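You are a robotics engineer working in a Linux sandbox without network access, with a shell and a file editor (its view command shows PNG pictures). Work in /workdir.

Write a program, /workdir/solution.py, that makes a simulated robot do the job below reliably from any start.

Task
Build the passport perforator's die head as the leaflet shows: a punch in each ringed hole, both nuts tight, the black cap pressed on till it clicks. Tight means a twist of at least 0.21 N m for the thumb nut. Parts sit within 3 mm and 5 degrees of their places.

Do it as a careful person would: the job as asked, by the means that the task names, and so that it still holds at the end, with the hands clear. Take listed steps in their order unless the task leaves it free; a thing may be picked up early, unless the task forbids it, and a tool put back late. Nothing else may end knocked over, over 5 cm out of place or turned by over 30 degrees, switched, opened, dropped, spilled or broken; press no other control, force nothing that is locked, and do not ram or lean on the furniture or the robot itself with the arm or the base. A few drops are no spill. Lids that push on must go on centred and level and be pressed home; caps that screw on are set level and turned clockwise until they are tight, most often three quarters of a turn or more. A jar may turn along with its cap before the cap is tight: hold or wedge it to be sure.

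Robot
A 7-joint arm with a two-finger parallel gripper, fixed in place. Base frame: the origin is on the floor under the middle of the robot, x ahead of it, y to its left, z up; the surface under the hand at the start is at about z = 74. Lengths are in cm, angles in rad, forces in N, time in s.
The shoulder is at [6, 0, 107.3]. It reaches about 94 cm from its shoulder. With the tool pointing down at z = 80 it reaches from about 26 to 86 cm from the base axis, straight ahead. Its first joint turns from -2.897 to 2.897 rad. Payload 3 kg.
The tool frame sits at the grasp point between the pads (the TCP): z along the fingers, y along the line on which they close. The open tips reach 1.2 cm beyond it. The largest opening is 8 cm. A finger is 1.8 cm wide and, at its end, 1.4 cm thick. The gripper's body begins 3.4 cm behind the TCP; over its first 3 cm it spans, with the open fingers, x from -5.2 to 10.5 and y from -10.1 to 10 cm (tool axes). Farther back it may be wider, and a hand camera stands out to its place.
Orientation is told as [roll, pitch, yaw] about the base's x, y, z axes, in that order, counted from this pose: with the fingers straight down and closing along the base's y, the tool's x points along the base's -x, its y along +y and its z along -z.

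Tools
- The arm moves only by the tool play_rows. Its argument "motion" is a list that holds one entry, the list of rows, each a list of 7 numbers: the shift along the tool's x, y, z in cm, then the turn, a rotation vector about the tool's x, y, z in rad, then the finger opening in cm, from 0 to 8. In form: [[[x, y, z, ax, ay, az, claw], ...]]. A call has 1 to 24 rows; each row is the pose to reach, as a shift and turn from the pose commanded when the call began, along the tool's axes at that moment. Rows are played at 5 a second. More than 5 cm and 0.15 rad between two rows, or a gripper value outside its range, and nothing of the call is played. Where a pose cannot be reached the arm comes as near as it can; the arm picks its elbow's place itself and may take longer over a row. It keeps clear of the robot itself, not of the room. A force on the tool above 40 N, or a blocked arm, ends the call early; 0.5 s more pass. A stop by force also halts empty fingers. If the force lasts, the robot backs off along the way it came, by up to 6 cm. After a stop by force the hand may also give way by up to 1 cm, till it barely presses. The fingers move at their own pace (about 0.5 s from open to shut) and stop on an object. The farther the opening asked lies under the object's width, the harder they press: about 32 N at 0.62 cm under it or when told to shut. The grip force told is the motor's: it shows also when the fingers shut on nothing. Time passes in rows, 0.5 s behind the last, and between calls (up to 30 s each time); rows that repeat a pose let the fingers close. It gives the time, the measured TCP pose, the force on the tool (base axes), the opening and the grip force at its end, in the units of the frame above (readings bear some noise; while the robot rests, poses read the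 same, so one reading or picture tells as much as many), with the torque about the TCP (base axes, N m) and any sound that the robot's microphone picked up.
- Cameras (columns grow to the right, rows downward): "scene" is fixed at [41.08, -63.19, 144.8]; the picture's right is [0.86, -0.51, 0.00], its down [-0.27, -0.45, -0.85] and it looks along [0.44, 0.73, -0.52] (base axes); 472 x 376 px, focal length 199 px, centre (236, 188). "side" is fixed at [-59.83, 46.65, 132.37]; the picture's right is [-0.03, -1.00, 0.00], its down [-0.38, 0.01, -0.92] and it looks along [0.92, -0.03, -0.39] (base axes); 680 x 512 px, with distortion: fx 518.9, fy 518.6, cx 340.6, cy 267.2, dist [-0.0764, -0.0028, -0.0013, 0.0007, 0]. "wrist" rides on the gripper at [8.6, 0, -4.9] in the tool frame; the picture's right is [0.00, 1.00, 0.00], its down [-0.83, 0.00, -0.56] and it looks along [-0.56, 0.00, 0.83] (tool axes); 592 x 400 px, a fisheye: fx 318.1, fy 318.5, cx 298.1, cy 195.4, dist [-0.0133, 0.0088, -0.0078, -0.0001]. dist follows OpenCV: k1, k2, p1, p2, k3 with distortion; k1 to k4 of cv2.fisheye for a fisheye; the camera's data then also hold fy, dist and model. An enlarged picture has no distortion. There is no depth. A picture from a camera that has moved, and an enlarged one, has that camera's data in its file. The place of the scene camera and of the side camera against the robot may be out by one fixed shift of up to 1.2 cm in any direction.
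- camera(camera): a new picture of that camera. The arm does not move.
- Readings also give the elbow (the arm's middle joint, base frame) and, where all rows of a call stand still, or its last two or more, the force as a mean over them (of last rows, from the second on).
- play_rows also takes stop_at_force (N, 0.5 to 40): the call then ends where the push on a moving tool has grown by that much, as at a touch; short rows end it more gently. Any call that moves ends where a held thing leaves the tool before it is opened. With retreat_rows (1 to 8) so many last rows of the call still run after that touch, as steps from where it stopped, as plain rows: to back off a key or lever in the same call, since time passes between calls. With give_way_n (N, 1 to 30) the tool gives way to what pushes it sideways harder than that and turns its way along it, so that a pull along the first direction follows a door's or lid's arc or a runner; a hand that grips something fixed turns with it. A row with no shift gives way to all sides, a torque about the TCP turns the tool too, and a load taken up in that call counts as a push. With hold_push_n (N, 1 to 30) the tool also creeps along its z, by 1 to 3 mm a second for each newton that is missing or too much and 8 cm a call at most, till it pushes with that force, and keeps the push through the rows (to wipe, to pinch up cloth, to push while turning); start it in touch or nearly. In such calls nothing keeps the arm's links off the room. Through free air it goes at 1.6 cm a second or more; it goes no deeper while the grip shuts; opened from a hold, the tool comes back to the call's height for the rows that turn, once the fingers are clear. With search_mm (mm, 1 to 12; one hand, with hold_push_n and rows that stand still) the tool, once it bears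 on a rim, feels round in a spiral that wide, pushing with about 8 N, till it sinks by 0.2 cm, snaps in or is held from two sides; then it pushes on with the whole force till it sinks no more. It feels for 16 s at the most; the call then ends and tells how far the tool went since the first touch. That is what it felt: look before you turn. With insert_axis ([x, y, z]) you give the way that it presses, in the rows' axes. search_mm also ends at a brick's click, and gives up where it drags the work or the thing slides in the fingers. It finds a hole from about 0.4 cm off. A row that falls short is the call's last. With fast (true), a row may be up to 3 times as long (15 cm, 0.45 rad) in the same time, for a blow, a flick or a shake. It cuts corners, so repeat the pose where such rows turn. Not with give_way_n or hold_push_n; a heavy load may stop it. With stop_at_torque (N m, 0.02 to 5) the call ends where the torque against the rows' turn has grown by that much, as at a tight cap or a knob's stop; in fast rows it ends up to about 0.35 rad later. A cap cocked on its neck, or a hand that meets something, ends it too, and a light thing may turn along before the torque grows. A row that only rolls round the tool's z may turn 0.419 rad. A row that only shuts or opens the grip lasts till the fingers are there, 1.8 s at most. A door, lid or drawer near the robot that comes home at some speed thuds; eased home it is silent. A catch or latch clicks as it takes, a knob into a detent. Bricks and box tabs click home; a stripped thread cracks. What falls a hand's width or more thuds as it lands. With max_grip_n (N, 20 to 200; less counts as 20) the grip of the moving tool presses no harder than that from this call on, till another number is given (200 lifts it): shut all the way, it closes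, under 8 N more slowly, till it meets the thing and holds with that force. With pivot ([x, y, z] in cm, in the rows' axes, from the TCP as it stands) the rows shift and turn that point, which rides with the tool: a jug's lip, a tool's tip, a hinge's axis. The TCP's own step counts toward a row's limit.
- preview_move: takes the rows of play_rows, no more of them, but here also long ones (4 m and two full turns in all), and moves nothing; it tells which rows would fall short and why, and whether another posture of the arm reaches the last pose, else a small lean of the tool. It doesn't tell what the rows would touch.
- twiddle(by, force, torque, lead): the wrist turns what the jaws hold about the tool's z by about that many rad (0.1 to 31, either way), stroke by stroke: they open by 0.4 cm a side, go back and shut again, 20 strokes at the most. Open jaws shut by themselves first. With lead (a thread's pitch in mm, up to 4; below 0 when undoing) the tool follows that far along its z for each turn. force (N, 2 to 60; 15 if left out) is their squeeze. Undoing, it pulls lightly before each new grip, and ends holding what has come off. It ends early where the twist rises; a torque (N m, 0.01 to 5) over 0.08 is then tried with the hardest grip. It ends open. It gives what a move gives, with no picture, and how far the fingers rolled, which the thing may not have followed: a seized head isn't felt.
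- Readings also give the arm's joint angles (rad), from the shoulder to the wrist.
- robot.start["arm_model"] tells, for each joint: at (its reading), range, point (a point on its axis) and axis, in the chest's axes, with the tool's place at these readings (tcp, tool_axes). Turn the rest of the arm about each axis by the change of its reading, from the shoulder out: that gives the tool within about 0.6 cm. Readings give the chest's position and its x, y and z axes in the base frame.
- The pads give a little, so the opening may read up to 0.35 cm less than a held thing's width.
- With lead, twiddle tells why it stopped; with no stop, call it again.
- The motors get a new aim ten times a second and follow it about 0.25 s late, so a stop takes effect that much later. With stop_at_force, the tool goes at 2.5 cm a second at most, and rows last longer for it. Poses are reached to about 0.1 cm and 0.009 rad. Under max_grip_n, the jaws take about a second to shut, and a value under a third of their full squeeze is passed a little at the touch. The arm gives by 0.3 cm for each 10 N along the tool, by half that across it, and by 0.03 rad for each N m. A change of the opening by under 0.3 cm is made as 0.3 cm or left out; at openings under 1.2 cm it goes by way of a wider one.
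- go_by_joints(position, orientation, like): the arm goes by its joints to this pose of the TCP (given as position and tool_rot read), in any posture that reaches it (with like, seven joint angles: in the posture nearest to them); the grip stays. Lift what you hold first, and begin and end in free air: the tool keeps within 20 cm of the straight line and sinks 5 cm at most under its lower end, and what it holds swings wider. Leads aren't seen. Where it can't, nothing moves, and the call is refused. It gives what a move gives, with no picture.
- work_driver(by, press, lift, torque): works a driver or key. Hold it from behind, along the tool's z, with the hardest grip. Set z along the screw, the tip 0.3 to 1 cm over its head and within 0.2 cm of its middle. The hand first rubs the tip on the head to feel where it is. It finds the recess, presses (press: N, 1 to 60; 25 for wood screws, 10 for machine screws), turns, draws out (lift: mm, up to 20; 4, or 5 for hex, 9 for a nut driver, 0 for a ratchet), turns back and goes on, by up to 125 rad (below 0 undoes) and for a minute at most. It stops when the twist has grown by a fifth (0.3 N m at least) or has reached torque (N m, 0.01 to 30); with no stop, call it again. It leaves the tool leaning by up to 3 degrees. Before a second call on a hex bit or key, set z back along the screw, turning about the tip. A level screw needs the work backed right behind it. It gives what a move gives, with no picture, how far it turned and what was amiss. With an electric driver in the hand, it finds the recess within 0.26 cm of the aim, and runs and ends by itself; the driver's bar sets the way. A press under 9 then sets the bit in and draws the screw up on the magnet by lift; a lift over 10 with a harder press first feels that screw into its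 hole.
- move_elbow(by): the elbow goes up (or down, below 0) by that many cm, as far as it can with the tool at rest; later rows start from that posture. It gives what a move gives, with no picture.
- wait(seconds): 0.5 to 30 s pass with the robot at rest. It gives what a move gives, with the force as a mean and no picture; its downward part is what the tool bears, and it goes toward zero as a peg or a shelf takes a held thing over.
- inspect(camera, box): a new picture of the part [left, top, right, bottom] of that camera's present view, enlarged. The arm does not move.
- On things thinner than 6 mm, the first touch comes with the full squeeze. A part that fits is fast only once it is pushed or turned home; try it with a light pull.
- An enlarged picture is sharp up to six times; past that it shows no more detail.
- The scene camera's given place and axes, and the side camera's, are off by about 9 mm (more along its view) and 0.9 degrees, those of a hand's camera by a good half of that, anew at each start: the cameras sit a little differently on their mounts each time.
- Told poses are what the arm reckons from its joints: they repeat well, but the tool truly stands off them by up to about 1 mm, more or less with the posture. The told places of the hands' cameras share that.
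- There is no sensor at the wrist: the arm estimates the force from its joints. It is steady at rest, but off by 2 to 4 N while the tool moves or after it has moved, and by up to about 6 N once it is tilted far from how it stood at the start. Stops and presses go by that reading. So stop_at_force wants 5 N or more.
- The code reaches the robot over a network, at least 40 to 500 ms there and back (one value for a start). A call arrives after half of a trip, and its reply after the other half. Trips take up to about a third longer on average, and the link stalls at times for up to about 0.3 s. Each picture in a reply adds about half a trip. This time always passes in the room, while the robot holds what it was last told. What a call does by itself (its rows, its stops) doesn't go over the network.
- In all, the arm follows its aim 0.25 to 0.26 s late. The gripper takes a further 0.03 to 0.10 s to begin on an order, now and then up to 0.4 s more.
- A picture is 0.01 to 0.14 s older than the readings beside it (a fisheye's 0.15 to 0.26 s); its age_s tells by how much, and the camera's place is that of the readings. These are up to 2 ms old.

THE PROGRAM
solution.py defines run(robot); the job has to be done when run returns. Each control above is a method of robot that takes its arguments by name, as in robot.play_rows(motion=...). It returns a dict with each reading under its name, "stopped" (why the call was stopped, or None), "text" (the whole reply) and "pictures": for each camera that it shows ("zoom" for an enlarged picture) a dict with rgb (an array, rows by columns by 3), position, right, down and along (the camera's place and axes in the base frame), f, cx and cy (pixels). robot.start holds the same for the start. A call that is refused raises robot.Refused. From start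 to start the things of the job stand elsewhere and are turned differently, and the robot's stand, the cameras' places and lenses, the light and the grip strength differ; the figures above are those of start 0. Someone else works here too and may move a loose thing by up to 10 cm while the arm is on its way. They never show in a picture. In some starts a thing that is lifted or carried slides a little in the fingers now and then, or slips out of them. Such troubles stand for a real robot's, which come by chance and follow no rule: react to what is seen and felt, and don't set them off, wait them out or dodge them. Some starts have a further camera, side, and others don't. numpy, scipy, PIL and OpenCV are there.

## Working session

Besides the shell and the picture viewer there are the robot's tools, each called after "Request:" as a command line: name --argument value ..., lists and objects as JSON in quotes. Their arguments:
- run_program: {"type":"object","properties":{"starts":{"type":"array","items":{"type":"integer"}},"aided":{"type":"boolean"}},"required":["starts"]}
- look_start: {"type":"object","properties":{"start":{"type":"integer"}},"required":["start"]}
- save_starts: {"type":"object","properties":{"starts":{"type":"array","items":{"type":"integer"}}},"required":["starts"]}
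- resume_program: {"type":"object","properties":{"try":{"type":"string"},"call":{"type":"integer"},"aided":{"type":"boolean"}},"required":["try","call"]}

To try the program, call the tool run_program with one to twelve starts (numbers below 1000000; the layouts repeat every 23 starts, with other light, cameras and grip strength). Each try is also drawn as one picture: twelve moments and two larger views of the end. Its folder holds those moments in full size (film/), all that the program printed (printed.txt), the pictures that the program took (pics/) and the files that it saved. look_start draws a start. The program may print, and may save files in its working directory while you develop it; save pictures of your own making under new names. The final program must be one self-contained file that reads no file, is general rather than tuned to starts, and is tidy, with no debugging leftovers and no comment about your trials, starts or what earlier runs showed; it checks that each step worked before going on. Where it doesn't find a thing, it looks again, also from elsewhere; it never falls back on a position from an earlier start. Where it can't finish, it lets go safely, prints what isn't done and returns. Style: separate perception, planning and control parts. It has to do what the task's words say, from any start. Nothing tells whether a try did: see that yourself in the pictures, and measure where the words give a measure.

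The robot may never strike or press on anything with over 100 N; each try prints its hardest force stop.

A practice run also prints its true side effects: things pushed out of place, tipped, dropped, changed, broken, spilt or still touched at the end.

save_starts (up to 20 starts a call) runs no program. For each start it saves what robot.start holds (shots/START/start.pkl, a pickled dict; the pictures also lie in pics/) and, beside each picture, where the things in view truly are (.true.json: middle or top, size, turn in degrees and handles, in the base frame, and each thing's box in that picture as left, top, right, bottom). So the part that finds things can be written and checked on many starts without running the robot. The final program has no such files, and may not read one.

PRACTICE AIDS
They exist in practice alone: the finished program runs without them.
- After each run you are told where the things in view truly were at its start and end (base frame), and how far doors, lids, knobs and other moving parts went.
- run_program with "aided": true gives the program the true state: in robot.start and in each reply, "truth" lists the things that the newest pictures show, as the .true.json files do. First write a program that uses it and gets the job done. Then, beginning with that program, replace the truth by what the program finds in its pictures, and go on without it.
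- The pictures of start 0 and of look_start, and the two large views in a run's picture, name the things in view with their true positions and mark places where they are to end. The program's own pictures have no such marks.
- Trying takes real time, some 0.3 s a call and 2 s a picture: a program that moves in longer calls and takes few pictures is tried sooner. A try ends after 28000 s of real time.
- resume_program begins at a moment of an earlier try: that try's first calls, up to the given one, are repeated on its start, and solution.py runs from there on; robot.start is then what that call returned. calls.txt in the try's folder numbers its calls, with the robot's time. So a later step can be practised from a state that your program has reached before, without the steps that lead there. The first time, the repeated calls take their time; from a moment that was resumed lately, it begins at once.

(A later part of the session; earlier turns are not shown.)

```bash
cd /workdir && cat src/00_head.py src/10_geometry.py src/20_parts.py
```

```text
"""Builds the passport perforator's die head.

Perception fits models of the parts to the wrist camera's pictures, planning finds grasps and
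paths that keep clear of the other things, and control carries the leaflet's steps out and
checks each of them.
"""
import copy
import itertools
from collections import Counter
from dataclasses import dataclass
from functools import partial

import cv2
import numpy as np
from scipy.linalg import block_diag
from scipy.ndimage import gaussian_filter1d, maximum_filter
from scipy.optimize import least_squares
from scipy.spatial import ConvexHull, cKDTree
from scipy.spatial.transform import Rotation

# =====================================================================================
# Geometry (cm, rad)
# =====================================================================================

UP = np.array([0.0, 0.0, 1.0])
FINGERS_DOWN = np.diag([-1.0, 1.0, -1.0])


def turn(vector):
    """The rotation matrix of a rotation vector."""
    return cv2.Rodrigues(np.asarray(vector, float))[0]


def turn_vector(matrix):
    return Rotation.from_matrix(matrix).as_rotvec()


def unit(vectors):
    return vectors / (np.linalg.norm(vectors, axis=-1, keepdims=True) + 1e-12)


def wrap(angle, middle=0.0, period=2 * np.pi):
    return (angle - middle + period / 2) % period - period / 2 + middle


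class Pose:
    """A rigid transform; calling it maps points."""

    def __init__(self, p=(0, 0, 0), R=None):
        self.p = np.array(p, float)
        self.R = np.eye(3) if R is None else np.array(R, float)

    @classmethod
    def of(cls, vector):
        """From a shift and a rotation vector."""
        return cls(vector[:3], turn(vector[3:6]))

    @classmethod
    def level(cls, x, y, z, yaw=0.0):
        return cls((x, y, z), turn(yaw * UP))

    def __matmul__(self, other):
        return Pose(self(other.p), self.R @ other.R)

    def __call__(self, points):
        return np.asarray(points) @ self.R.T + self.p

    def inverse(self):
        return Pose(-self.R.T @ self.p, self.R.T)

    def squared(self):
        """With the rounding errors taken out of its axes."""
        return Pose(self.p, Rotation.from_matrix(self.R).as_matrix())

    def shifted(self, shift):
        return Pose(self.p + shift, self.R)

    def raised(self, height):
        return self.shifted(height * UP)

    def nudged(self, vector):
        """Shifted and turned about its own origin, along the parent frame's axes."""
        return Pose(self.p + vector[:3], turn(vector[3:6]) @ self.R)

    def toward(self, other, share):
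        step = np.r_[other.p - self.p, turn_vector(other.R @ self.R.T)]
        return self.nudged(step * share)

    def distance(self, other):
        return np.linalg.norm(self.p - other.p)

    def angle(self, other):
        return np.arccos(np.clip((np.trace(self.R.T @ other.R) - 1) / 2, -1, 1))

    @property
    def yaw(self):
        return np.arctan2(self.R[1, 0], self.R[0, 0])

    @property
    def tilt(self):
        return np.arccos(np.clip(self.R[2, 2], -1, 1))


def hand_axes(yaw, pitch=0.0, roll=0.0):
    """Tool axes; at yaw 0 the camera is on the -x side, and a pitch above 0 lifts it."""
    return turn(yaw * UP) @ turn((roll, pitch, 0)) @ FINGERS_DOWN


def hand_yaw(axes):
    return np.arctan2(-axes[1, 0] - axes[0, 1], axes[1, 1] - axes[0, 0])


def hand_angles(axes):
    """Yaw, pitch and roll of tool axes: the inverse of hand_axes."""
    yaw = hand_yaw(axes)
    roll, pitch, _ = turn_vector(turn(-yaw * UP) @ axes @ FINGERS_DOWN)
    return yaw, pitch, roll
# =====================================================================================
# The parts and the hand: solids for planning, edges for seeing
# =====================================================================================

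TABLE = 74.0


def crossing(points, rays, axis, low, high):
    """Where rays enter and leave the layer between two values of one coordinate."""
    slope = np.where(abs(rays[:, axis]) < 1e-9, 1e-9, rays[:, axis])
    a, b = (low - points[:, axis]) / slope, (high - points[:, axis]) / slope
    return np.minimum(a, b), np.maximum(a, b)


class Box:
    """A solid with faces along the axes."""

    def __init__(self, xs, ys, zs):
        self.low, self.high = np.sort([xs, ys, zs], axis=1).T.astype(float)

    def grown(self, margin):
        return Box(*np.c_[self.low - margin, self.high + margin])

    def corners(self):
        return np.array(list(itertools.product(*zip(self.low, self.high))))

    def surface(self, spacing):
        ticks = [np.linspace(a, b, int((b - a) / spacing) + 2) for a, b in zip(self.low, self.high)]
        grid = np.stack(np.meshgrid(*ticks), -1).reshape(-1, 3)
        return grid[((grid == self.low) | (grid == self.high)).any(1)]

    def distance(self, points):
        return np.linalg.norm(np.maximum(np.maximum(self.low - points, points - self.high), 0), axis=-1)

    def blocks(self, points, rays, margin):
        layers = np.array([crossing(points, rays, k, self.low[k] - margin, self.high[k] + margin) for k in range(3)])
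        return np.maximum(layers[:, 0].max(0), 0) < np.minimum(layers[:, 1].min(0), 1)

    def silhouette(self, eye):
        return []


class Cylinder:
    """An upright solid cylinder."""

    def __init__(self, radius, bottom, top, x=0.0, y=0.0):
        self.radius, self.bottom, self.top, self.centre = radius, bottom, top, np.array([x, y])

    def grown(self, margin):
        return Cylinder(self.radius + margin, self.bottom - margin, self.top + margin, *self.centre)

    def surface(self, spacing):
        heights = np.linspace(self.bottom, self.top, int((self.top - self.bottom) / spacing) + 2)
        rings = [(self.radius, z) for z in heights]
        rings += [(r, z) for r in np.arange(0, self.radius, spacing) for z in (self.bottom, self.top)]
        return np.vstack([circle(r, z, *self.centre, count=int(9 * r / spacing) + 2)[0] for r, z in rings])

    def distance(self, points):
        outward = np.linalg.norm(points[..., :2] - self.centre, axis=-1) - self.radius
        upward = np.maximum(self.bottom - points[..., 2], points[..., 2] - self.top)
        return np.hypot(np.maximum(outward, 0), np.maximum(upward, 0))

    def blocks(self, points, rays, margin):
        enter, leave = crossing(points, rays, 2, self.bottom - margin, self.top + margin)
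        off, flat = points[:, :2] - self.centre, rays[:, :2]
        a, b = (flat * flat).sum(1) + 1e-12, (off * flat).sum(1)
        root = np.sqrt(np.maximum(b * b - a * ((off * off).sum(1) - (self.radius + margin) ** 2), 0))
        return np.maximum(np.maximum(enter, (-b - root) / a), 0) < np.minimum(np.minimum(leave, (root - b) / a), 1)

    def silhouette(self, eye):
        """The two lines in which the wall ends as seen from an eye, with fewer points if they are seen end-on."""
        off = eye[:2] - self.centre
        side = np.arccos(min(1, self.radius / (np.linalg.norm(off) + 1e-9)))
        spacing = max(0.16, 0.055 * abs(eye[2] - self.top) / (np.linalg.norm(off) + 1e-9))
        lines = []
        for angle in np.arctan2(off[1], off[0]) + np.array([-side, side]):
            x, y = self.centre + self.radius * np.array([np.cos(angle), np.sin(angle)])
            lines.append(line((x, y, self.bottom), (x, y, self.top), spacing))
        return lines


def circle(radius, z, x=0.0, y=0.0, count=None):
    """Points on a level circle, and its direction at each."""
    angles = np.linspace(0, 2 * np.pi, count or int(8 + 24 * radius), endpoint=False)
    cos, sin = np.cos(angles), np.sin(angles)
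    return np.c_[x + radius * cos, y + radius * sin, z + 0 * cos], np.c_[-sin, cos, 0 * cos]


def line(start, end, spacing=0.4):
    """Points on a line, and its direction at each."""
    start, span = np.array(start, float), np.subtract(end, start)
    count = int(np.linalg.norm(span) / spacing) + 1
    return start + span * (np.arange(count)[:, None] + 0.5) / count, np.tile(unit(span), (count, 1))


def rectangle(half_x, half_y, z, x=0.0, y=0.0):
    corners = [(x + i * half_x, y + j * half_y, z) for i, j in ((1, 1), (-1, 1), (-1, -1), (1, -1))]
    return [line(corners[k - 1], corners[k]) for k in range(4)]


def joined(curves):
    return np.vstack([points for points, _ in curves]), np.vstack([ways for _, ways in curves])


class Shape:
    """A kind of thing, with its origin in the middle of its underside.

    `top` are the edges that show from above, `edges` the further ones; `paint` tells how well
    colours suit it, as a number from 0 to 1.
    """

    def __init__(self, name, solids, top=(), edges=(), paint=None, spacing=0.4, count=1):
        self.name, self.solids, self.paint, self.count = name, solids, paint, count
        self.top, self.edges = list(top), list(top) + list(edges)
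        self.cloud = np.vstack([solid.surface(spacing) for solid in solids])
        self.core = np.vstack([solid.grown(-0.14).surface(spacing) for solid in solids])
        self.bounds = Box(*np.c_[self.cloud.min(0), self.cloud.max(0)])
        self.height = self.bounds.high[2]
        self.radius = np.linalg.norm(self.cloud[:, :2], axis=1).max()
        self.round = all(isinstance(solid, Cylinder) for solid in solids)

    def blocks(self, points, eye, margin):
        return np.any([solid.blocks(points, eye - points, margin) for solid in self.solids], axis=0)

    def outline(self, eye):
        """The edge points that show from an eye, and the edges' directions."""
        points, ways = joined(self.edges + [curve for solid in self.solids for curve in solid.silhouette(eye)])
        seen = ~self.blocks(points, eye, -0.012)
        return points[seen], ways[seen]


@dataclass(eq=False)
class Thing:
    shape: Shape
    pose: Pose

    @property
    def middle(self):
        return self.pose(UP * self.shape.height / 2)

    def cloud(self):
        return self.pose(self.shape.cloud)

    def reached(self, points, depth):
        """Whether any of the points lies that deep in the thing."""
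        local = self.pose.inverse()(points)
        return any(solid.grown(-depth).distance(local).min() == 0 for solid in self.shape.solids)

    def hides(self, points, eye, margin=-0.012):
        back = self.pose.inverse()
        return self.shape.blocks(back(points), back(eye), margin)


class Group:
    """Things that move as one, seen as one shape with the origin of the first."""

    name, paint, round = "stack", None, False

    def __init__(self, things):
        self.members = [Thing(thing.shape, things[0].pose.inverse() @ thing.pose) for thing in things]
        self.radius, self.height = things[0].shape.radius, things[0].shape.height

    def outline(self, eye):
        curves = [(member.pose, member.shape.outline(member.pose.inverse()(eye))) for member in self.members]
        points, ways = joined([(pose(points), ways @ pose.R.T) for pose, (points, ways) in curves])
        seen = ~np.any([member.hides(points, eye) for member in self.members], axis=0)
        return points[seen], ways[seen]


def ramp(value, low, high):
    return np.clip((value - low) / (high - low), 0, 1)


def painted(*colour, hue=0.3, gloss=0.0):
    """Tells how well colours match this one, give or take some hue; a glossy one varies more in brightness."""
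    def match(rgb):
        ratios = np.log((rgb + 8.0) / (np.array(colour, np.float32) + 8.0))
        return ramp(np.ptp(ratios, axis=-1), 2 * hue, hue) * ramp(abs(ratios.mean(-1)) - gloss, 0.8, 0.45)
    return match


TABLE_COLOUR = (200, 175, 135)
TABLE_PAINT = painted(*TABLE_COLOUR, hue=0.08, gloss=0.4)
POSTS = (-7.0, 7.0)
POST_TOP = 9.0
SHANK = 2.8
PLATE_LENGTH, PLATE_WIDTH = 16.6, 5.6
HOLES = [(2.1 * i, 1.8 * j) for i in range(-2, 3) for j in (-1, 0, 1)]
RINGED_HOLES = [(2.1 * i, 1.8 * j) for i in range(-2, 3) for j in (-1, 0, 1) if (i + j) % 2]


def plate(name, thickness, paint, top=(), edges=(), solids=()):
    half_x, half_y = PLATE_LENGTH / 2, PLATE_WIDTH / 2
    top = [*rectangle(half_x, half_y, thickness), *(circle(0.445, thickness, x) for x in POSTS), *top]
    body = Box((-half_x, half_x), (-half_y, half_y), (0, thickness))
    return Shape(name, [body, *solids], top, [*rectangle(half_x, half_y, 0), *edges], paint)


SHOE = Shape("die shoe",
             [Box((-8.97, 8.97), (-3.97, 3.97), (0, 1.8)), *(Cylinder(0.39, 1.8, 8.85, x) for x in POSTS)],
             rectangle(8.97, 3.97, 1.8),
             [*rectangle(8.97, 3.97, 0),
              *(circle(r, z, x) for x in POSTS for r, z in ((0.39, 1.8), (0.39, 8.85), (0.3, POST_TOP)))],
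             painted(119, 113, 105))
DIE_PLATE = plate("die plate", 0.6, painted(46, 53, 70, gloss=0.25),
                  *([circle(0.325, z, *hole) for hole in HOLES] for z in (0.6, 0)))
HOLDER = plate("punch holder", 1.0, painted(212, 156, 60),
               [circle(0.754 if hole in RINGED_HOLES else 0.325, 1.0, *hole) for hole in HOLES],
               [circle(r, 1.0, *hole) for hole in RINGED_HOLES for r in (0.325, 0.462)])
BACKING_PLATE = plate("backing plate", 0.6, painted(82, 152, 83),
                      edges=[circle(0.8, 0.6), circle(0.8, 1.55), circle(0.65, 1.7)], solids=[Cylinder(0.8, 0.6, 1.55)])
SPRING = Shape("spring", [Cylinder(1.0, 0, 2.5)], [circle(1.0, 2.5), circle(0.45, 2.5)],
               [circle(1.0, 0), circle(0.45, 0)], painted(186, 72, 58), count=2)
PUNCH = Shape("punch", [Cylinder(0.3, 0, SHANK), Cylinder(0.64, SHANK, 3.8)], [circle(0.62, 3.8)],
              [circle(0.64, SHANK)], painted(165, 156, 144, hue=0.115, gloss=0.1), count=8)
EMPTY_HOLE = Shape("empty hole", [Box((-0.3, 0.3), (-0.3, 0.3), (-0.5, -0.1))], [circle(0.325, 0), circle(0.462, 0)])
NUT = Shape("thumb nut", [Cylinder(0.8, 0, 0.5), Cylinder(1.39, 0.5, 1.5)], [circle(1.39, 1.5), circle(0.425, 1.5)],
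            [circle(1.39, 0.5), circle(0.8, 0), circle(0.425, 0)], painted(150, 108, 36, gloss=0.45), count=2)
CAP = Shape("cap", [Cylinder(1.4, 0, 1.6), Cylinder(0.6, 1.6, 1.9)], [circle(1.4, 1.6)], [circle(1.4, 0)],
            painted(73, 66, 60))

BLOCK = Shape("punch block", [Box((-7.2, 7.2), (-3.6, 3.6), (0, 2.4))],
              [*rectangle(7.2, 3.6, 2.4), *(circle(0.33, 2.4, x, y) for x in (-5.4, -1.8, 1.8, 5.4) for y in (-2, 2))],
              rectangle(7.2, 3.6, 0), painted(74, 68, 64), 0.6)
REST = Shape("plate rest",
             [*(Box((x - 0.6, x + 0.6), (-12.5, 12.5), (0, 1.4)) for x in (-6.2, 6.2)),
              *(Box((-5.6, 5.6), (y - 0.8, y + 0.8), (0, 0.6)) for y in (-10.5, 10.5))],
             [*rectangle(0.6, 12.5, 1.4, -6.2), *rectangle(0.6, 12.5, 1.4, 6.2),
              *rectangle(5.6, 0.8, 0.6, 0, -10.5), *rectangle(5.6, 0.8, 0.6, 0, 10.5)])
LEAFLET_LEAN = np.radians(30)
LEAFLET = Shape("leaflet", [Box((-21, 21), (0, 0.4), (0.5, 30.5)), Box((-21, 21), (0.4, 17), (2, 11))], [],
                [line((-21, 0, 0.5), (21, 0, 0.5), 1), *(line((x, 0, 0.5), (x, 0, 24), 0.5) for x in (-21, 21))],
                spacing=1.2)

PLATES = (DIE_PLATE, HOLDER, BACKING_PLATE)
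REVERSIBLE = (SPRING, DIE_PLATE)


def alike(pose, shape, turns=36):
    """The poses in which a part looks the same as in this one."""
    sides = [pose] + [pose @ Pose(shape.height * UP, turn((np.pi, 0, 0)))] * (shape in REVERSIBLE)
    yaws = np.linspace(0, 2 * np.pi, turns if shape.round else 2, endpoint=False)
    return [side @ Pose.level(0, 0, 0, yaw) for side in sides for yaw in yaws]


def turned_over(pose, shape):
    """The pose of a punch or nut that is the other way up, with its wide end in the same place."""
    return pose @ Pose((shape.solids[1].bottom + shape.solids[1].top) * UP, turn((np.pi, 0, 0)))


@dataclass(eq=False)
class Seat:
    """Where a part goes on its base.

    It begins to engage `entry` over that place, may drop home from `drop` over it, and is later
    screwed down by `sink`.
    """
    shape: Shape
    base: Shape
    place: tuple
    entry: float
    drop: float
    sink: float = 0.0

    def pose(self, base):
        return base.pose @ Pose(self.place)

    def holds(self, thing, base):
        """Whether the thing sits in this seat of the base."""
        def close(pose):
            x, y, z = thing.pose.p - pose.p
            askew = thing.pose.angle(pose) > (0.15 if self.shape.round else 0.02)
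            return np.hypot(x, y) < 0.3 and -0.45 - self.sink < z < 0.45 and not askew

        matching = thing.shape is self.shape and base.shape is self.base
        return matching and any(map(close, alike(self.pose(base), self.shape)))


SEATS = [Seat(DIE_PLATE, SHOE, (0, 0, 1.8), 7.2, 1.5),
         *(Seat(SPRING, SHOE, (x, 0, 2.4), 6.6, 2.4) for x in POSTS),
         Seat(HOLDER, SHOE, (0, 0, 4.9), 4.1, 0.6),
         *(Seat(PUNCH, HOLDER, (*hole, -1.8), SHANK, 1.5) for hole in RINGED_HOLES),
         Seat(BACKING_PLATE, SHOE, (0, 0, 6.9), 2.1, 0.0),
         *(Seat(NUT, SHOE, (x, 0, 8.25), 0.75, 0.0, 0.75) for x in POSTS),
         Seat(CAP, BACKING_PLATE, (0, 0, 0.7), 1.0, 0.0)]
NICHES = SEATS + [Seat(PUNCH, HOLDER, (*hole, -1.8), SHANK, 1.5) for hole in HOLES if hole not in RINGED_HOLES]

CAMERA_PLACE = np.array([8.6, 0, -4.9])
CAMERA_AHEAD = np.array([-0.5625, 0, 0.8268])
CAMERA_SLANT = 0.597


def finger_boxes(gap):
    """The fingers in the tool's frame at an opening; the tips come first."""
    steps = [(0.9, 0.0, 1.45, -0.6, 1.2), (1.0, 0.3, 2.0, -1.4, -0.6), (1.1, 0.3, 2.8, -3.4, -1.4)]
    return [Box((-half, half), (side * (gap / 2 + inner), side * (gap / 2 + outer)), (top, bottom))
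            for half, inner, outer, top, bottom in steps for side in (-1, 1)]


def finger_fronts(gap):
    """The edges that the finger tips turn to the camera, in the tool's frame."""
    ends = [((0.1, 0.93), (0.85, 0.93)), ((0.92, -0.4), (0.92, 0.85)), ((1.415, -0.4), (1.415, 0.7))]
    edges = [line(*((0.958, side * (gap / 2 + y), z) for y, z in pair), 0.12) for pair in ends for side in (-1, 1)]
    return Shape("fingers", finger_boxes(gap)[:2], edges)


HAND_BOXES = [Box((-2.1, 2.1), (-10.2, 10.2), (-7.4, -3.4)),    # The gripper's body, from the front to the back.
              Box((-3.3, 3.3), (-5.0, 5.0), (-7.4, -5.2)),
              Box((-3.3, 3.3), (-10.4, 10.4), (-10.6, -7.4)),
              Box((-5.25, -2.1), (-2.2, 2.2), (-10.6, -4.5)),   # Its plug.
              Box((8.6, 10.2), (-1.6, 1.6), (-5.7, -4.85)),     # The camera and its bracket.
              Box((7.1, 11.0), (-1.6, 1.6), (-7.3, -5.6)),
              Box((3.0, 11.5), (-2.2, 2.2), (-12.0, -7.3)),
              Box((-5.5, 5.5), (-5.5, 5.5), (-27.0, -10.6))]    # The wrist.
```

```bash
cd /workdir && cat src/45_scene.py src/40_detect.py
```

```text
def find_leaflet(spots, views):
    """The leaflet, from the spots of its print, which lie in one leaning plane; or None."""
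    spots = spots[(spots[:, 2] > TABLE + 2) & (spots[:, 2] < TABLE + 27) & (np.hypot(*spots[:, :2].T) < 135)]
    setback = (spots[:, 2] - TABLE) * np.tan(LEAFLET_LEAN)
    on_face, facing = np.zeros(len(spots), bool), 0.0
    for yaw in np.arange(0, 2 * np.pi, 0.01):
        depths = spots @ turn(yaw * UP)[:, 1] - setback
        close = abs(depths[:, None] - depths[::3]) < 0.5
        if close.size and close.sum(0).max() > on_face.sum():
            on_face, facing = close[:, close.sum(0).argmax()], yaw
    if on_face.sum() < 15:
        return None
    axes = turn(facing * UP)
    along, depths, _ = (spots[on_face] @ axes).T
    origin = axes @ (np.mean(np.percentile(along, (2, 98))), np.median(depths - setback[on_face]), TABLE)
    rough = Pose(origin, axes @ turn((-LEAFLET_LEAN, 0, 0)))
    return Thing(LEAFLET, Matcher(LEAFLET, views, axes=axes).fit(rough, (2.0, 0.3, 0, 0, 0, 0.015))[0])


RESTING_TILTS = {SPRING: [np.pi / 2], PUNCH: [np.pi / 2 - 0.12, np.pi],
                 NUT: [np.pi / 2, np.pi], CAP: [np.pi / 2, np.pi]}
PROPPED = np.array([0.25, 0.25, 0.25, 0.16, 0.16, 0.1])
TUMBLED = np.array([0.9, 0.9, 0.9, 0.1, 0.1, 0.1])
LEAST_RATING, HINT_RATING = 0.27, 0.09


def resting(shape, tilt, yaw, lean=0.0):
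    """A shape's pose, tipped about its x and y, with its middle over the origin and its lowest point level with it."""
    axes = turn(yaw * UP) @ turn((tilt, lean, 0))
    x, y, _ = axes[:, 2] * shape.height / 2
    return Pose((-x, -y, -(shape.cloud @ axes[2]).min()), axes)


def upright_postures(shape):
    """The ways a shape may stand about, each with the edges that then show from above."""
    heights = (0, 0.8, 1.4) if shape in PLATES else (0,)
    yaws = [0] if shape.round else np.arange(0, np.pi, np.pi / 45)
    return [(Pose.level(0, 0, z, yaw), shape.top) for yaw in yaws for z in heights]


def fallen_postures(shape):
    """Groups of like ways in which a shape may lie or stick in its floor, each with the edges that show from above."""
    groups = [[resting(shape, tilt, yaw) for yaw in yaws] for tilt in RESTING_TILTS.get(shape, [])
              for yaws in (np.arange(24).reshape(8, 3) * np.pi / 12 if tilt < 2 else [[0]])]
    groups += [[Pose(-SHANK * UP)]] * (shape is PUNCH)
    return [[(pose, [shape.outline(pose.inverse()(100 * UP))]) for pose in group] for group in groups]


def tumbled(shape, views, low, high):
    """Rough poses of a plate that may lie anyhow: rolled round the line along which its colour shows from all sides."""
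    spots = np.random.default_rng(0).uniform((*low, TABLE), (*high, TABLE + POST_TOP + 1), (1000, 500, 3))
    maps = [np.dstack([shape.paint(view.rgb * view.mount.balance), np.ones(view.rgb.shape[:2])]).astype(np.float32)
            * view.uncovered()[..., None] for view in views]
    found, seen = sum(sample(image, view.pixels(spots)) for image, view in zip(maps, views)).transpose(2, 0, 1)
    suit = found / (seen + 1)
    body = spots[suit > max(0.3, 0.7 * suit.max())]
    if len(body) < 10:
        return []
    body = body[np.linalg.norm(body - np.median(body, axis=0), axis=1) < 12]
    along = np.linalg.eigh(np.cov(body.T))[1][:, -1]
    middle = body.mean(0) + along * np.percentile((body - body.mean(0)) @ along, (3, 97)).mean()
    across = unit(np.cross(UP, along))
    frame = Pose(middle, np.c_[along, across, np.cross(along, across)])
    return [frame @ Pose(R=turn((roll, 0, 0))) @ Pose((0, -np.sign(roll) * aside, -0.3))
            for roll in np.linspace(-1.65, 1.65, 12) for aside in (0, 2.5)]


def usual_doubt(shape, pose):
    """How a thing of this shape may be off a rough pose in which it rests."""
    if shape in PLATES:
        return np.array([0.4, 0.4, 0.5, 0.12, 0.12, 0.05])
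    if not shape.round:
        return np.array([0.3, 0.3, 0, 0, 0, 0.03])
    flat = min(abs(pose.tilt - tilt) for tilt in [0, *RESTING_TILTS[shape]]) < 1e-3
    return np.array([0.15, 0.15, 0, 0, 0, 0.1 * (abs(pose.R[2, 2]) < 0.98)]) if flat else PROPPED / 2


def fallen_fits(matcher, rough):
    """Poses near a rough one that the views bear out, each with its support; the part may lie propped up."""
    doubt = usual_doubt(matcher.shape, rough)
    pose, support = matcher.fit(rough, doubt)
    fits = [(pose, support), matcher.best([matcher.refine(rough, doubt)])]
    if support > 0.12:
        propped, gain = matcher.fit(pose, PROPPED if matcher.shape.round else 1.8 * doubt)
        fits.append((propped, gain - 0.06))
    return fits


def odds(pose):
    """The weight of a fallen part's pose; one that shows only a punch's head suits too many pictures."""
    return 0.75 if pose.p[2] < TABLE - 1 else 1.5


def sunk(thing):
    """Whether a thing would have to reach into the table, with more than the shank of an upright punch."""
    allowed = SHANK + 0.3 if thing.shape is PUNCH and thing.pose.tilt < 0.05 else 0.3 if thing.shape.round else 0.6
    return thing.cloud()[:, 2].min() < TABLE - allowed


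def overlap(thing, other):
    """Whether two things would have to share their space."""
    points = other.pose.inverse()(thing.pose(thing.shape.core))
    inside = np.any([solid.distance(points) == 0 for solid in other.shape.solids], axis=0)
    return inside.mean() > 0.25 or np.linalg.norm(thing.middle - other.middle) < 0.9


class TableTop:
    """Where the table top is: what has its colour, and what that encloses."""

    def __init__(self, overview):
        off_hue = np.ptp(np.log((overview.colour + 8) / np.add(TABLE_COLOUR, 8)), axis=-1)
        like = (off_hue < 0.16) & (overview.colour[..., 0] > 150)
        like = cv2.morphologyEx(like.astype(np.uint8), cv2.MORPH_OPEN, np.ones((21, 21), np.uint8))
        _, areas, sizes, _ = cv2.connectedComponentsWithStats(like)
        sizes = sizes[1:, cv2.CC_STAT_AREA]
        rows, columns = np.nonzero(np.isin(areas, 1 + np.flatnonzero(sizes > 0.08 * sizes.max())))
        hull = ConvexHull(overview.origin + np.c_[columns, rows] * overview.CELL)
        spread = np.vstack([hull.points[hull.vertices], hull.points[::47]])
        self.cloud = np.c_[spread, np.full(len(spread), TABLE)]
        self.outline, self.low, self.high = hull.equations, hull.min_bound - 4, hull.max_bound + 4

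    def inset(self, points):
        """How far the outermost of the points is inside the table's edge."""
        return -(points[..., :2] @ self.outline[:, :2].T + self.outline[:, 2]).max()


class Scene:
    """The things on the table as last seen; the stack is the shoe and the parts seated on it."""

    SEARCH_ORDER = (SHOE, BLOCK, HOLDER, BACKING_PLATE, DIE_PLATE, SPRING, CAP, REST, NUT, PUNCH)

    def __init__(self):
        self.things, self.seated, self.held, self.hints, self.table = [], [], [], {}, None

    def all(self, shape):
        return [thing for thing in self.things if thing.shape is shape]

    def loose(self, shape):
        return [thing for thing in self.all(shape) if thing not in self.seated]

    def others(self, *things):
        return [thing for thing in self.things if thing not in things]

    def lacking(self, shape):
        return shape.count - sum(thing.shape is shape for thing in self.things + self.held)

    def missing(self):
        return [shape for shape in self.SEARCH_ORDER if self.lacking(shape)]

    def parts_missing(self):
        return [shape for shape in self.missing() if shape not in (BLOCK, REST)]

    def forget(self, thing):
        self.things, self.seated = self.others(thing), [part for part in self.seated if part is not thing]

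    def take(self, thing):
        self.forget(thing)
        self.held = [thing]

    def put(self, thing):
        self.things, self.held = self.things + [thing], []

    def survey(self, views, low, high):
        """Calibrates the camera on views of the whole table and finds the things in them."""
        mount, self.things = views[0].mount, []
        spots = calibrate(mount, views)
        mount.balance = mount.balance * TABLE_COLOUR / Overview(views[::3], low, high).table_colour()
        self.table = TableTop(Overview(views, low, high))
        low, high = self.table.low, self.table.high
        self.find(views, Overview(views, low, high), (SHOE, BLOCK, SPRING, CAP))
        if self.things:
            adjust(mount, views, self.things, np.array([0.3, 0.3, 0.3, 0.005, 0.005, 0.005]))
        self.things += filter(None, [find_leaflet(spots, views)])
        self.find(views, Overview(views, low, high, self.all(LEAFLET)), self.missing())
        self.find_anyhow(views, low, high)

    def accept(self, shape, rated):
        """Adds missing things in the best possible of the rated poses; a doubtful one becomes a hint."""
        for pose, rating in sorted(rated, key=lambda pair: -pair[1]):
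            thing = Thing(shape, pose)
            if rating <= HINT_RATING or not self.lacking(shape):
                return
            if sunk(thing) or any(overlap(thing, other) for other in self.things):
                continue
            if rating < LEAST_RATING:
                self.hints[shape] = thing.middle
                return
            self.things = self.things + [thing]

    def find(self, views, overview, shapes):
        """Adds the missing things of these shapes that stand upright on the table."""
        for shape in shapes:
            self.accept(shape, self.standing(shape, views, overview))

    def find_anyhow(self, views, low, high):
        """Adds the missing things, however they stand or lie."""
        self.hints = {}
        overview = self.missing() and Overview(views, low, high, self.all(LEAFLET))
        for shape in self.missing() if self.all(SHOE) else ():
            fallen = self.fallen(shape, views, low, high) if shape in self.parts_missing() else []
            self.accept(shape, self.standing(shape, views, overview) + fallen)

    def standing(self, shape, views, overview):
        """Rated poses of a shape upright on the table."""
        matcher = Matcher(shape, views, self.things)
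        roughs = overview.candidates(shape, upright_postures(shape), self.lacking(shape) + 4, self.things, self.table)
        fits = [matcher.fit(rough, usual_doubt(shape, rough)) for rough in roughs]
        return [(pose, support * ramp(matcher.paint(pose), -0.25, 0.6)) for pose, support in fits]

    def fallen(self, shape, views, low, high):
        """Rated poses of a part however it lies, from what the known things leave unaccounted for."""
        rests = [view.without(self.things, self.table) for view in views]
        matcher, novel = Matcher(shape, views, self.things), Matcher(shape, rests, self.things)
        roughs = [pose for overview in [Overview(rests, low, high), *(self.perches(rests) if shape.round else ())]
                  for postures in [upright_postures(shape), *fallen_postures(shape)]
                  for pose in overview.candidates(shape, postures, self.lacking(shape) + 2, self.things, self.table)]
        roughs = sorted(((novel.paint(pose), pose) for pose in roughs + self.niches(shape)), key=lambda pair: -pair[0])
        likely = [pose for paint, pose in roughs[:6 + 6 * self.lacking(shape)] if paint > 0.1]
        fits = [fit for pose in likely for fit in fallen_fits(matcher, pose)]
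        if shape in PLATES and all(support < 0.55 for _, support in fits):
            fits += [matcher.fit(rough, TUMBLED) for rough in tumbled(shape, rests, low, high)]
        return [(pose, support * odds(pose) * ramp(novel.paint(pose), 0.15, 0.6)) for pose, support in fits]

    def perches(self, views):
        """Overviews of the faces in sight on which a part may have landed."""
        tops = [thing for thing in self.things
                if not thing.shape.round and thing.shape is not LEAFLET and self.in_sight(thing, views, 0.2)]
        floors = [(thing, thing.pose(UP * thing.shape.solids[0].high[2])[2]) for thing in tops]
        floors += [(thing, floor + 1.0) for thing, floor in floors if thing.shape is HOLDER and thing in self.seated]
        return [Overview(views, thing.cloud().min(0)[:2] - 4, thing.cloud().max(0)[:2] + 4, floor=floor)
                for thing, floor in floors]

    def niches(self, shape):
        """The poses of a part that has fallen onto a post or into a hole of the stack."""
        return [seat.pose(base) for seat in NICHES for base in self.stack()
                if seat.shape is shape and base.shape is seat.base]

    def revise(self, views, centre, radius):
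        """Checks the things round a place against new views, and looks there for those that are missing."""
        middle = np.clip(centre[:2], self.table.low, self.table.high)
        low, high = np.maximum(middle - radius - 14, self.table.low), np.minimum(middle + radius + 14, self.table.high)
        if np.linalg.norm((self.stack()[0].pose.p - centre)[:2]) < radius + 5 and not self.track_stack(views):
            self.find_stack(views, low, high)
        self.check_top(views)
        for thing in self.near(centre, radius):
            if self.in_sight(thing, views) and not self.track(thing, views, usual_doubt(thing.shape, thing.pose) / 2):
                self.forget(thing)
        self.find_anyhow(views, low, high)

    def find_stack(self, views, low, high):
        """Looks for a stack that was moved, by its uppermost plate."""
        top = [thing for thing in self.stack() if not thing.shape.round][-1]
        others = self.others(*self.stack())
        overview = Overview(views, low, high, self.all(LEAFLET), top.pose.p[2])
        below = top.pose.inverse() @ self.stack()[0].pose
        roughs = [Pose((*pose.p[:2], top.pose.p[2]), pose.R) @ Pose.level(0, 0, 0, yaw) @ below for yaw in (0, np.pi)
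                  for pose in overview.candidates(top.shape, upright_postures(top.shape), 4, others, self.table)]
        matcher = Matcher(Group(self.stack()), views, others)
        fits = [matcher.fit(rough, usual_doubt(SHOE, rough)) for rough in roughs]
        pose, rating = max(fits, key=lambda fit: fit[1], default=(None, 0))
        if rating > LEAST_RATING:
            self.move_stack(self.stack()[0], pose)

    def near(self, centre, radius):
        """The things round a place that stand by themselves."""
        return [thing for thing in self.others(*self.stack()) if thing.shape is not LEAFLET
                and np.linalg.norm((thing.middle - centre)[:2]) < radius + thing.shape.radius / 2]

    def in_sight(self, thing, views, share=0.55):
        return any(s.share > share for s in Matcher(thing.shape, views, self.others(thing)).sightings(thing.pose))

    def still_there(self, thing, views):
        """Whether the views show a thing near its place, which is left as it is."""
        matcher = Matcher(thing.shape, views, self.others(thing))
        return matcher.fit(thing.pose, usual_doubt(thing.shape, thing.pose) / 2)[1] > 0.15

    def locate(self, thing, views, doubt):
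        """Where the views show a thing; None if they don't show it near its place."""
        matcher = Matcher(thing.shape, views, self.others(thing))
        pose, rating = matcher.fit(thing.pose, doubt)
        if thing.shape is PUNCH and abs(pose.R[2, 2]) < 0.7:
            rating *= 1 + ramp(matcher.paint(pose), 0.3, 0.6)  # Its outline mirrors what it lies on, and is faint.
        return pose if rating > LEAST_RATING else None

    def track(self, thing, views, doubt):
        """Sets a thing to where the views show it; False if they don't."""
        pose = self.locate(thing, views, doubt)
        thing.pose = pose or thing.pose
        return pose is not None

    def stack(self):
        return self.all(SHOE) + self.seated

    def top(self):
        """The uppermost parts of the stack."""
        return [part for part in self.seated if part.shape is self.seated[-1].shape]

    def occupant(self, seat):
        """The part in a seat, or None; one that has fallen into it counts as seated from now on."""
        part = next((thing for thing in self.things if any(seat.holds(thing, base) for base in self.stack())), None)
        if part and part not in self.seated:
            self.seated.append(part)
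        return part

    def check_top(self, views):
        """Forgets those of the stack's uppermost parts that the views show to be gone; False if there are any."""
        def gone(part):
            if part.shape is not PUNCH:
                return self.in_sight(part, views, 0.25) and not self.still_there(part, views)
            others = self.others(part)
            _, empty = Matcher(EMPTY_HOLE, views, others).fit(part.pose.raised(SHANK), (0.04, 0.04, 0, 0, 0, 0))
            _, filled = Matcher(PUNCH, views, others).fit(part.pose, (0.04, 0.04, 0.03, 0, 0, 0))
            return empty > max(filled, 0.1) + 0.14

        lost = list(filter(gone, self.top()))
        for part in lost:
            self.forget(part)
        return not lost

    def move_stack(self, base, pose):
        """Sets one part of the stack to a pose and takes the rest along."""
        shift = pose @ base.pose.inverse()
        for thing in self.stack():
            thing.pose = (shift @ thing.pose).squared()

    def track_stack(self, views, base=None):
        """Sets the stack to where the views show it, and then more closely by one of its parts."""
        shoe = self.stack()[0]
        level = Pose.level(*shoe.pose.p[:2], TABLE, shoe.pose.yaw)
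        matcher = Matcher(Group(self.stack()), views, self.others(*self.stack()))
        pose, rating = matcher.fit(level, (0.2, 0.2, 0.07, 0.002, 0.002, 0.015))
        if rating < LEAST_RATING:
            return False
        self.move_stack(shoe, pose)
        if base:
            matcher = Matcher(base.shape, views, self.others(base))
            self.move_stack(base, matcher.refine(base.pose, (0.04, 0.04, 0.03, 0.001, 0.001, 0.003), (0.08, 0.04)))
        return True
class Overview:
    """The views laid over each other on level planes above a floor: edges at a plane's height coincide."""

    CELL = 0.2
    HEIGHTS = (0.7, 1.6, 2.45, 3.7)

    def __init__(self, views, low, high, hiding=(), floor=TABLE):
        self.origin, self.floor = np.array(low, float), floor
        self.size = tuple(int(n) for n in (np.array(high) - low) / self.CELL)
        self.edges = np.zeros((len(self.HEIGHTS), *self.size[::-1], 3), np.float32)
        self.colour = np.zeros((*self.size[::-1], 4), np.float32)
        for view in views:
            self.add(view, hiding)
        self.coverage = self.colour[..., 3]
        self.colour = self.colour[..., :3] / (self.coverage[..., None] + 1e-3) * views[0].mount.balance
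        self.edges = self.edges[..., :2] / (self.edges[..., 2:] + 0.6)

    def add(self, view, hiding):
        foot, above = view.camera.p[:2], view.camera.p[2] - self.floor
        half = 300
        cell = 1.15 * above / half
        offsets = np.stack(np.meshgrid(*[np.arange(-half, half + 1, 10) * cell] * 2), -1)
        coarse = view.pixels(np.dstack([foot + offsets, np.full(offsets.shape[:2], self.floor)]))
        grid = np.stack(np.meshgrid(*[np.arange(2 * half + 1, dtype=np.float32) / 10] * 2), -1)
        pixels = sample(coarse.astype(np.float32), grid)
        plan = sample(view.rgb, pixels, cv2.INTER_CUBIC)
        weight = cv2.erode(sample(view.uncovered(hiding), pixels, cv2.INTER_NEAREST), np.ones((9, 9), np.uint8))
        weight = weight * ramp(np.hypot(*(grid * 10 - half).T), half, 0.6 * half).astype(np.float32)
        edges = cv2.GaussianBlur(np.dstack([edge_field(plan) * weight[..., None], weight]), (0, 0), 0.7)

        def laid(image, height):
            zoom = cell * (1 - height / above) / self.CELL
            shift = (foot - self.origin) / self.CELL - zoom * half
            return cv2.warpAffine(image, np.c_[zoom * np.eye(2), shift], self.size)

        for plane, height in zip(self.edges, self.HEIGHTS):
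            plane += laid(edges, height)
        self.colour += laid(np.dstack([plan * weight[..., None], weight]), 1.2)

    def response(self, planes, curves, pose, coarseness):
        """At each cell, how well the curves' edges show, turned as in the pose and set there."""
        points, ways = joined(curves)
        points, ways = pose(points), unit((ways @ pose.R.T)[:, :2])
        levels = abs(points[:, 2:] - self.HEIGHTS).argmin(1)
        half = int(abs(points[:, :2]).max() / (self.CELL * coarseness)) + 2
        kernels = np.zeros((len(planes), 2, 2 * half + 1, 2 * half + 1), np.float32)
        cells = points[:, :2] / (self.CELL * coarseness) + half
        for corner in itertools.product((0, 1), repeat=2):
            near = np.floor(cells).astype(int) + corner
            share = (1 - abs(cells - near)).prod(1) / len(points)
            np.add.at(kernels, (levels, 0, *near.T[::-1]), share * (ways[:, 1] ** 2 - ways[:, 0] ** 2))
            np.add.at(kernels, (levels, 1, *near.T[::-1]), share * -2 * ways[:, 0] * ways[:, 1])
        return coarseness * sum(cv2.filter2D(planes[level][k], -1, kernels[level, k])
                                for level in set(levels) for k in (0, 1))

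    def spread(self, plane, shape, pose, coarseness):
        """At each cell, a plane's mean under the shape, turned as in the pose and set there."""
        outline = pose(shape.cloud)[:, :2] * 0.85 / (self.CELL * coarseness)
        half = int(abs(outline).max()) + 1
        kernel = np.zeros((2 * half + 1,) * 2, np.float32)
        cv2.fillConvexPoly(kernel, cv2.convexHull(np.rint(outline + half).astype(np.int32)), 1)
        return cv2.filter2D(plane, -1, kernel / kernel.sum())

    def candidates(self, shape, postures, count, taken, table):
        """The likeliest poses of a shape in any of the postures, over the table and away from things already found."""
        coarseness = 1 if shape.radius < 3 else 2
        unexplained = 1 - self.footprints(taken)
        planes = [[shrunk(plane[..., k] * unexplained, coarseness) for k in (0, 1)] for plane in self.edges]
        paint = shape.paint and shape.paint(shrunk(self.colour, coarseness)).astype(np.float32)
        best, choice = -1, 0
        for k, (pose, curves) in enumerate(postures):
            score = self.response(planes, curves, pose, coarseness)
            too_thin = shape is PUNCH and pose.tilt < 0.5 and pose.p[2] > -1
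            if shape.paint and not too_thin:
                score *= 0.15 + 0.85 * self.spread(paint, shape, pose, coarseness)
            choice, best = np.where(score > best, k, choice), np.maximum(score, best)
        rows, columns = np.nonzero((best == maximum_filter(best, 7)) & (best > 0.02))
        places = self.origin + (np.c_[columns, rows] * coarseness + (coarseness - 1) / 2) * self.CELL
        order = [k for k in np.argsort(-best[rows, columns]) if table.inset(places[k]) > -1.5][:count]
        return [postures[choice[rows[k], columns[k]]][0].shifted((*places[k], self.floor)) for k in order]

    def table_colour(self):
        """The colour of the table top, which is the large bright area."""
        colours = self.colour[self.coverage > 0.5]
        brightness = colours.sum(1)
        return np.median(colours[brightness > np.percentile(brightness, 70)], axis=0)

    def footprints(self, things):
        """A mask of the cells where the things rise over the floor."""
        mask = np.zeros(self.size[::-1], np.float32)
        for points in (thing.pose(solid.surface(0.6)) for thing in things for solid in thing.shape.solids):
            if points[:, 2].max() > self.floor + 0.3:
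                cells = np.rint((points[:, :2] - self.origin) / self.CELL).astype(np.int32)
                cv2.fillConvexPoly(mask, cv2.convexHull(cells), 1)
        return cv2.dilate(mask, np.ones((3, 3), np.uint8))


def shrunk(image, factor):
    return image if factor == 1 else cv2.resize(image, None, fx=1 / factor, fy=1 / factor, interpolation=cv2.INTER_AREA)
```

```bash
cd /workdir && echo '{}' > dev/cfg.json && cp -r src tmp/src_040 && cat dev/build.sh && dev/build.sh && cp solution.py tmp/solution_040_clean.py && awk 'length>120' solution.py | wc -l && dev/build.sh dev && df -h . | tail -1 && du -sh runs
```

```text
#!/bin/bash
# build.sh [dev]  -> solution.py
cd /workdir
python - "$@" <<'PY'
import glob,sys
parts=[open(f).read().strip('\n') for f in sorted(glob.glob('src/[0-9]*.py'))]
text=parts[0]+'\n'+'\n\n\n'.join(parts[1:])+'\n'
if 'dev' in sys.argv: text+=open('dev/wrap.py').read()
compile(text,'solution.py','exec'); open('solution.py','w').write(text); print(len(text.splitlines()),'lines')
PY
2385 lines
0
2550 lines
/dev/vda        252G  5.9G   76G   8% /
4.4G	runs
```

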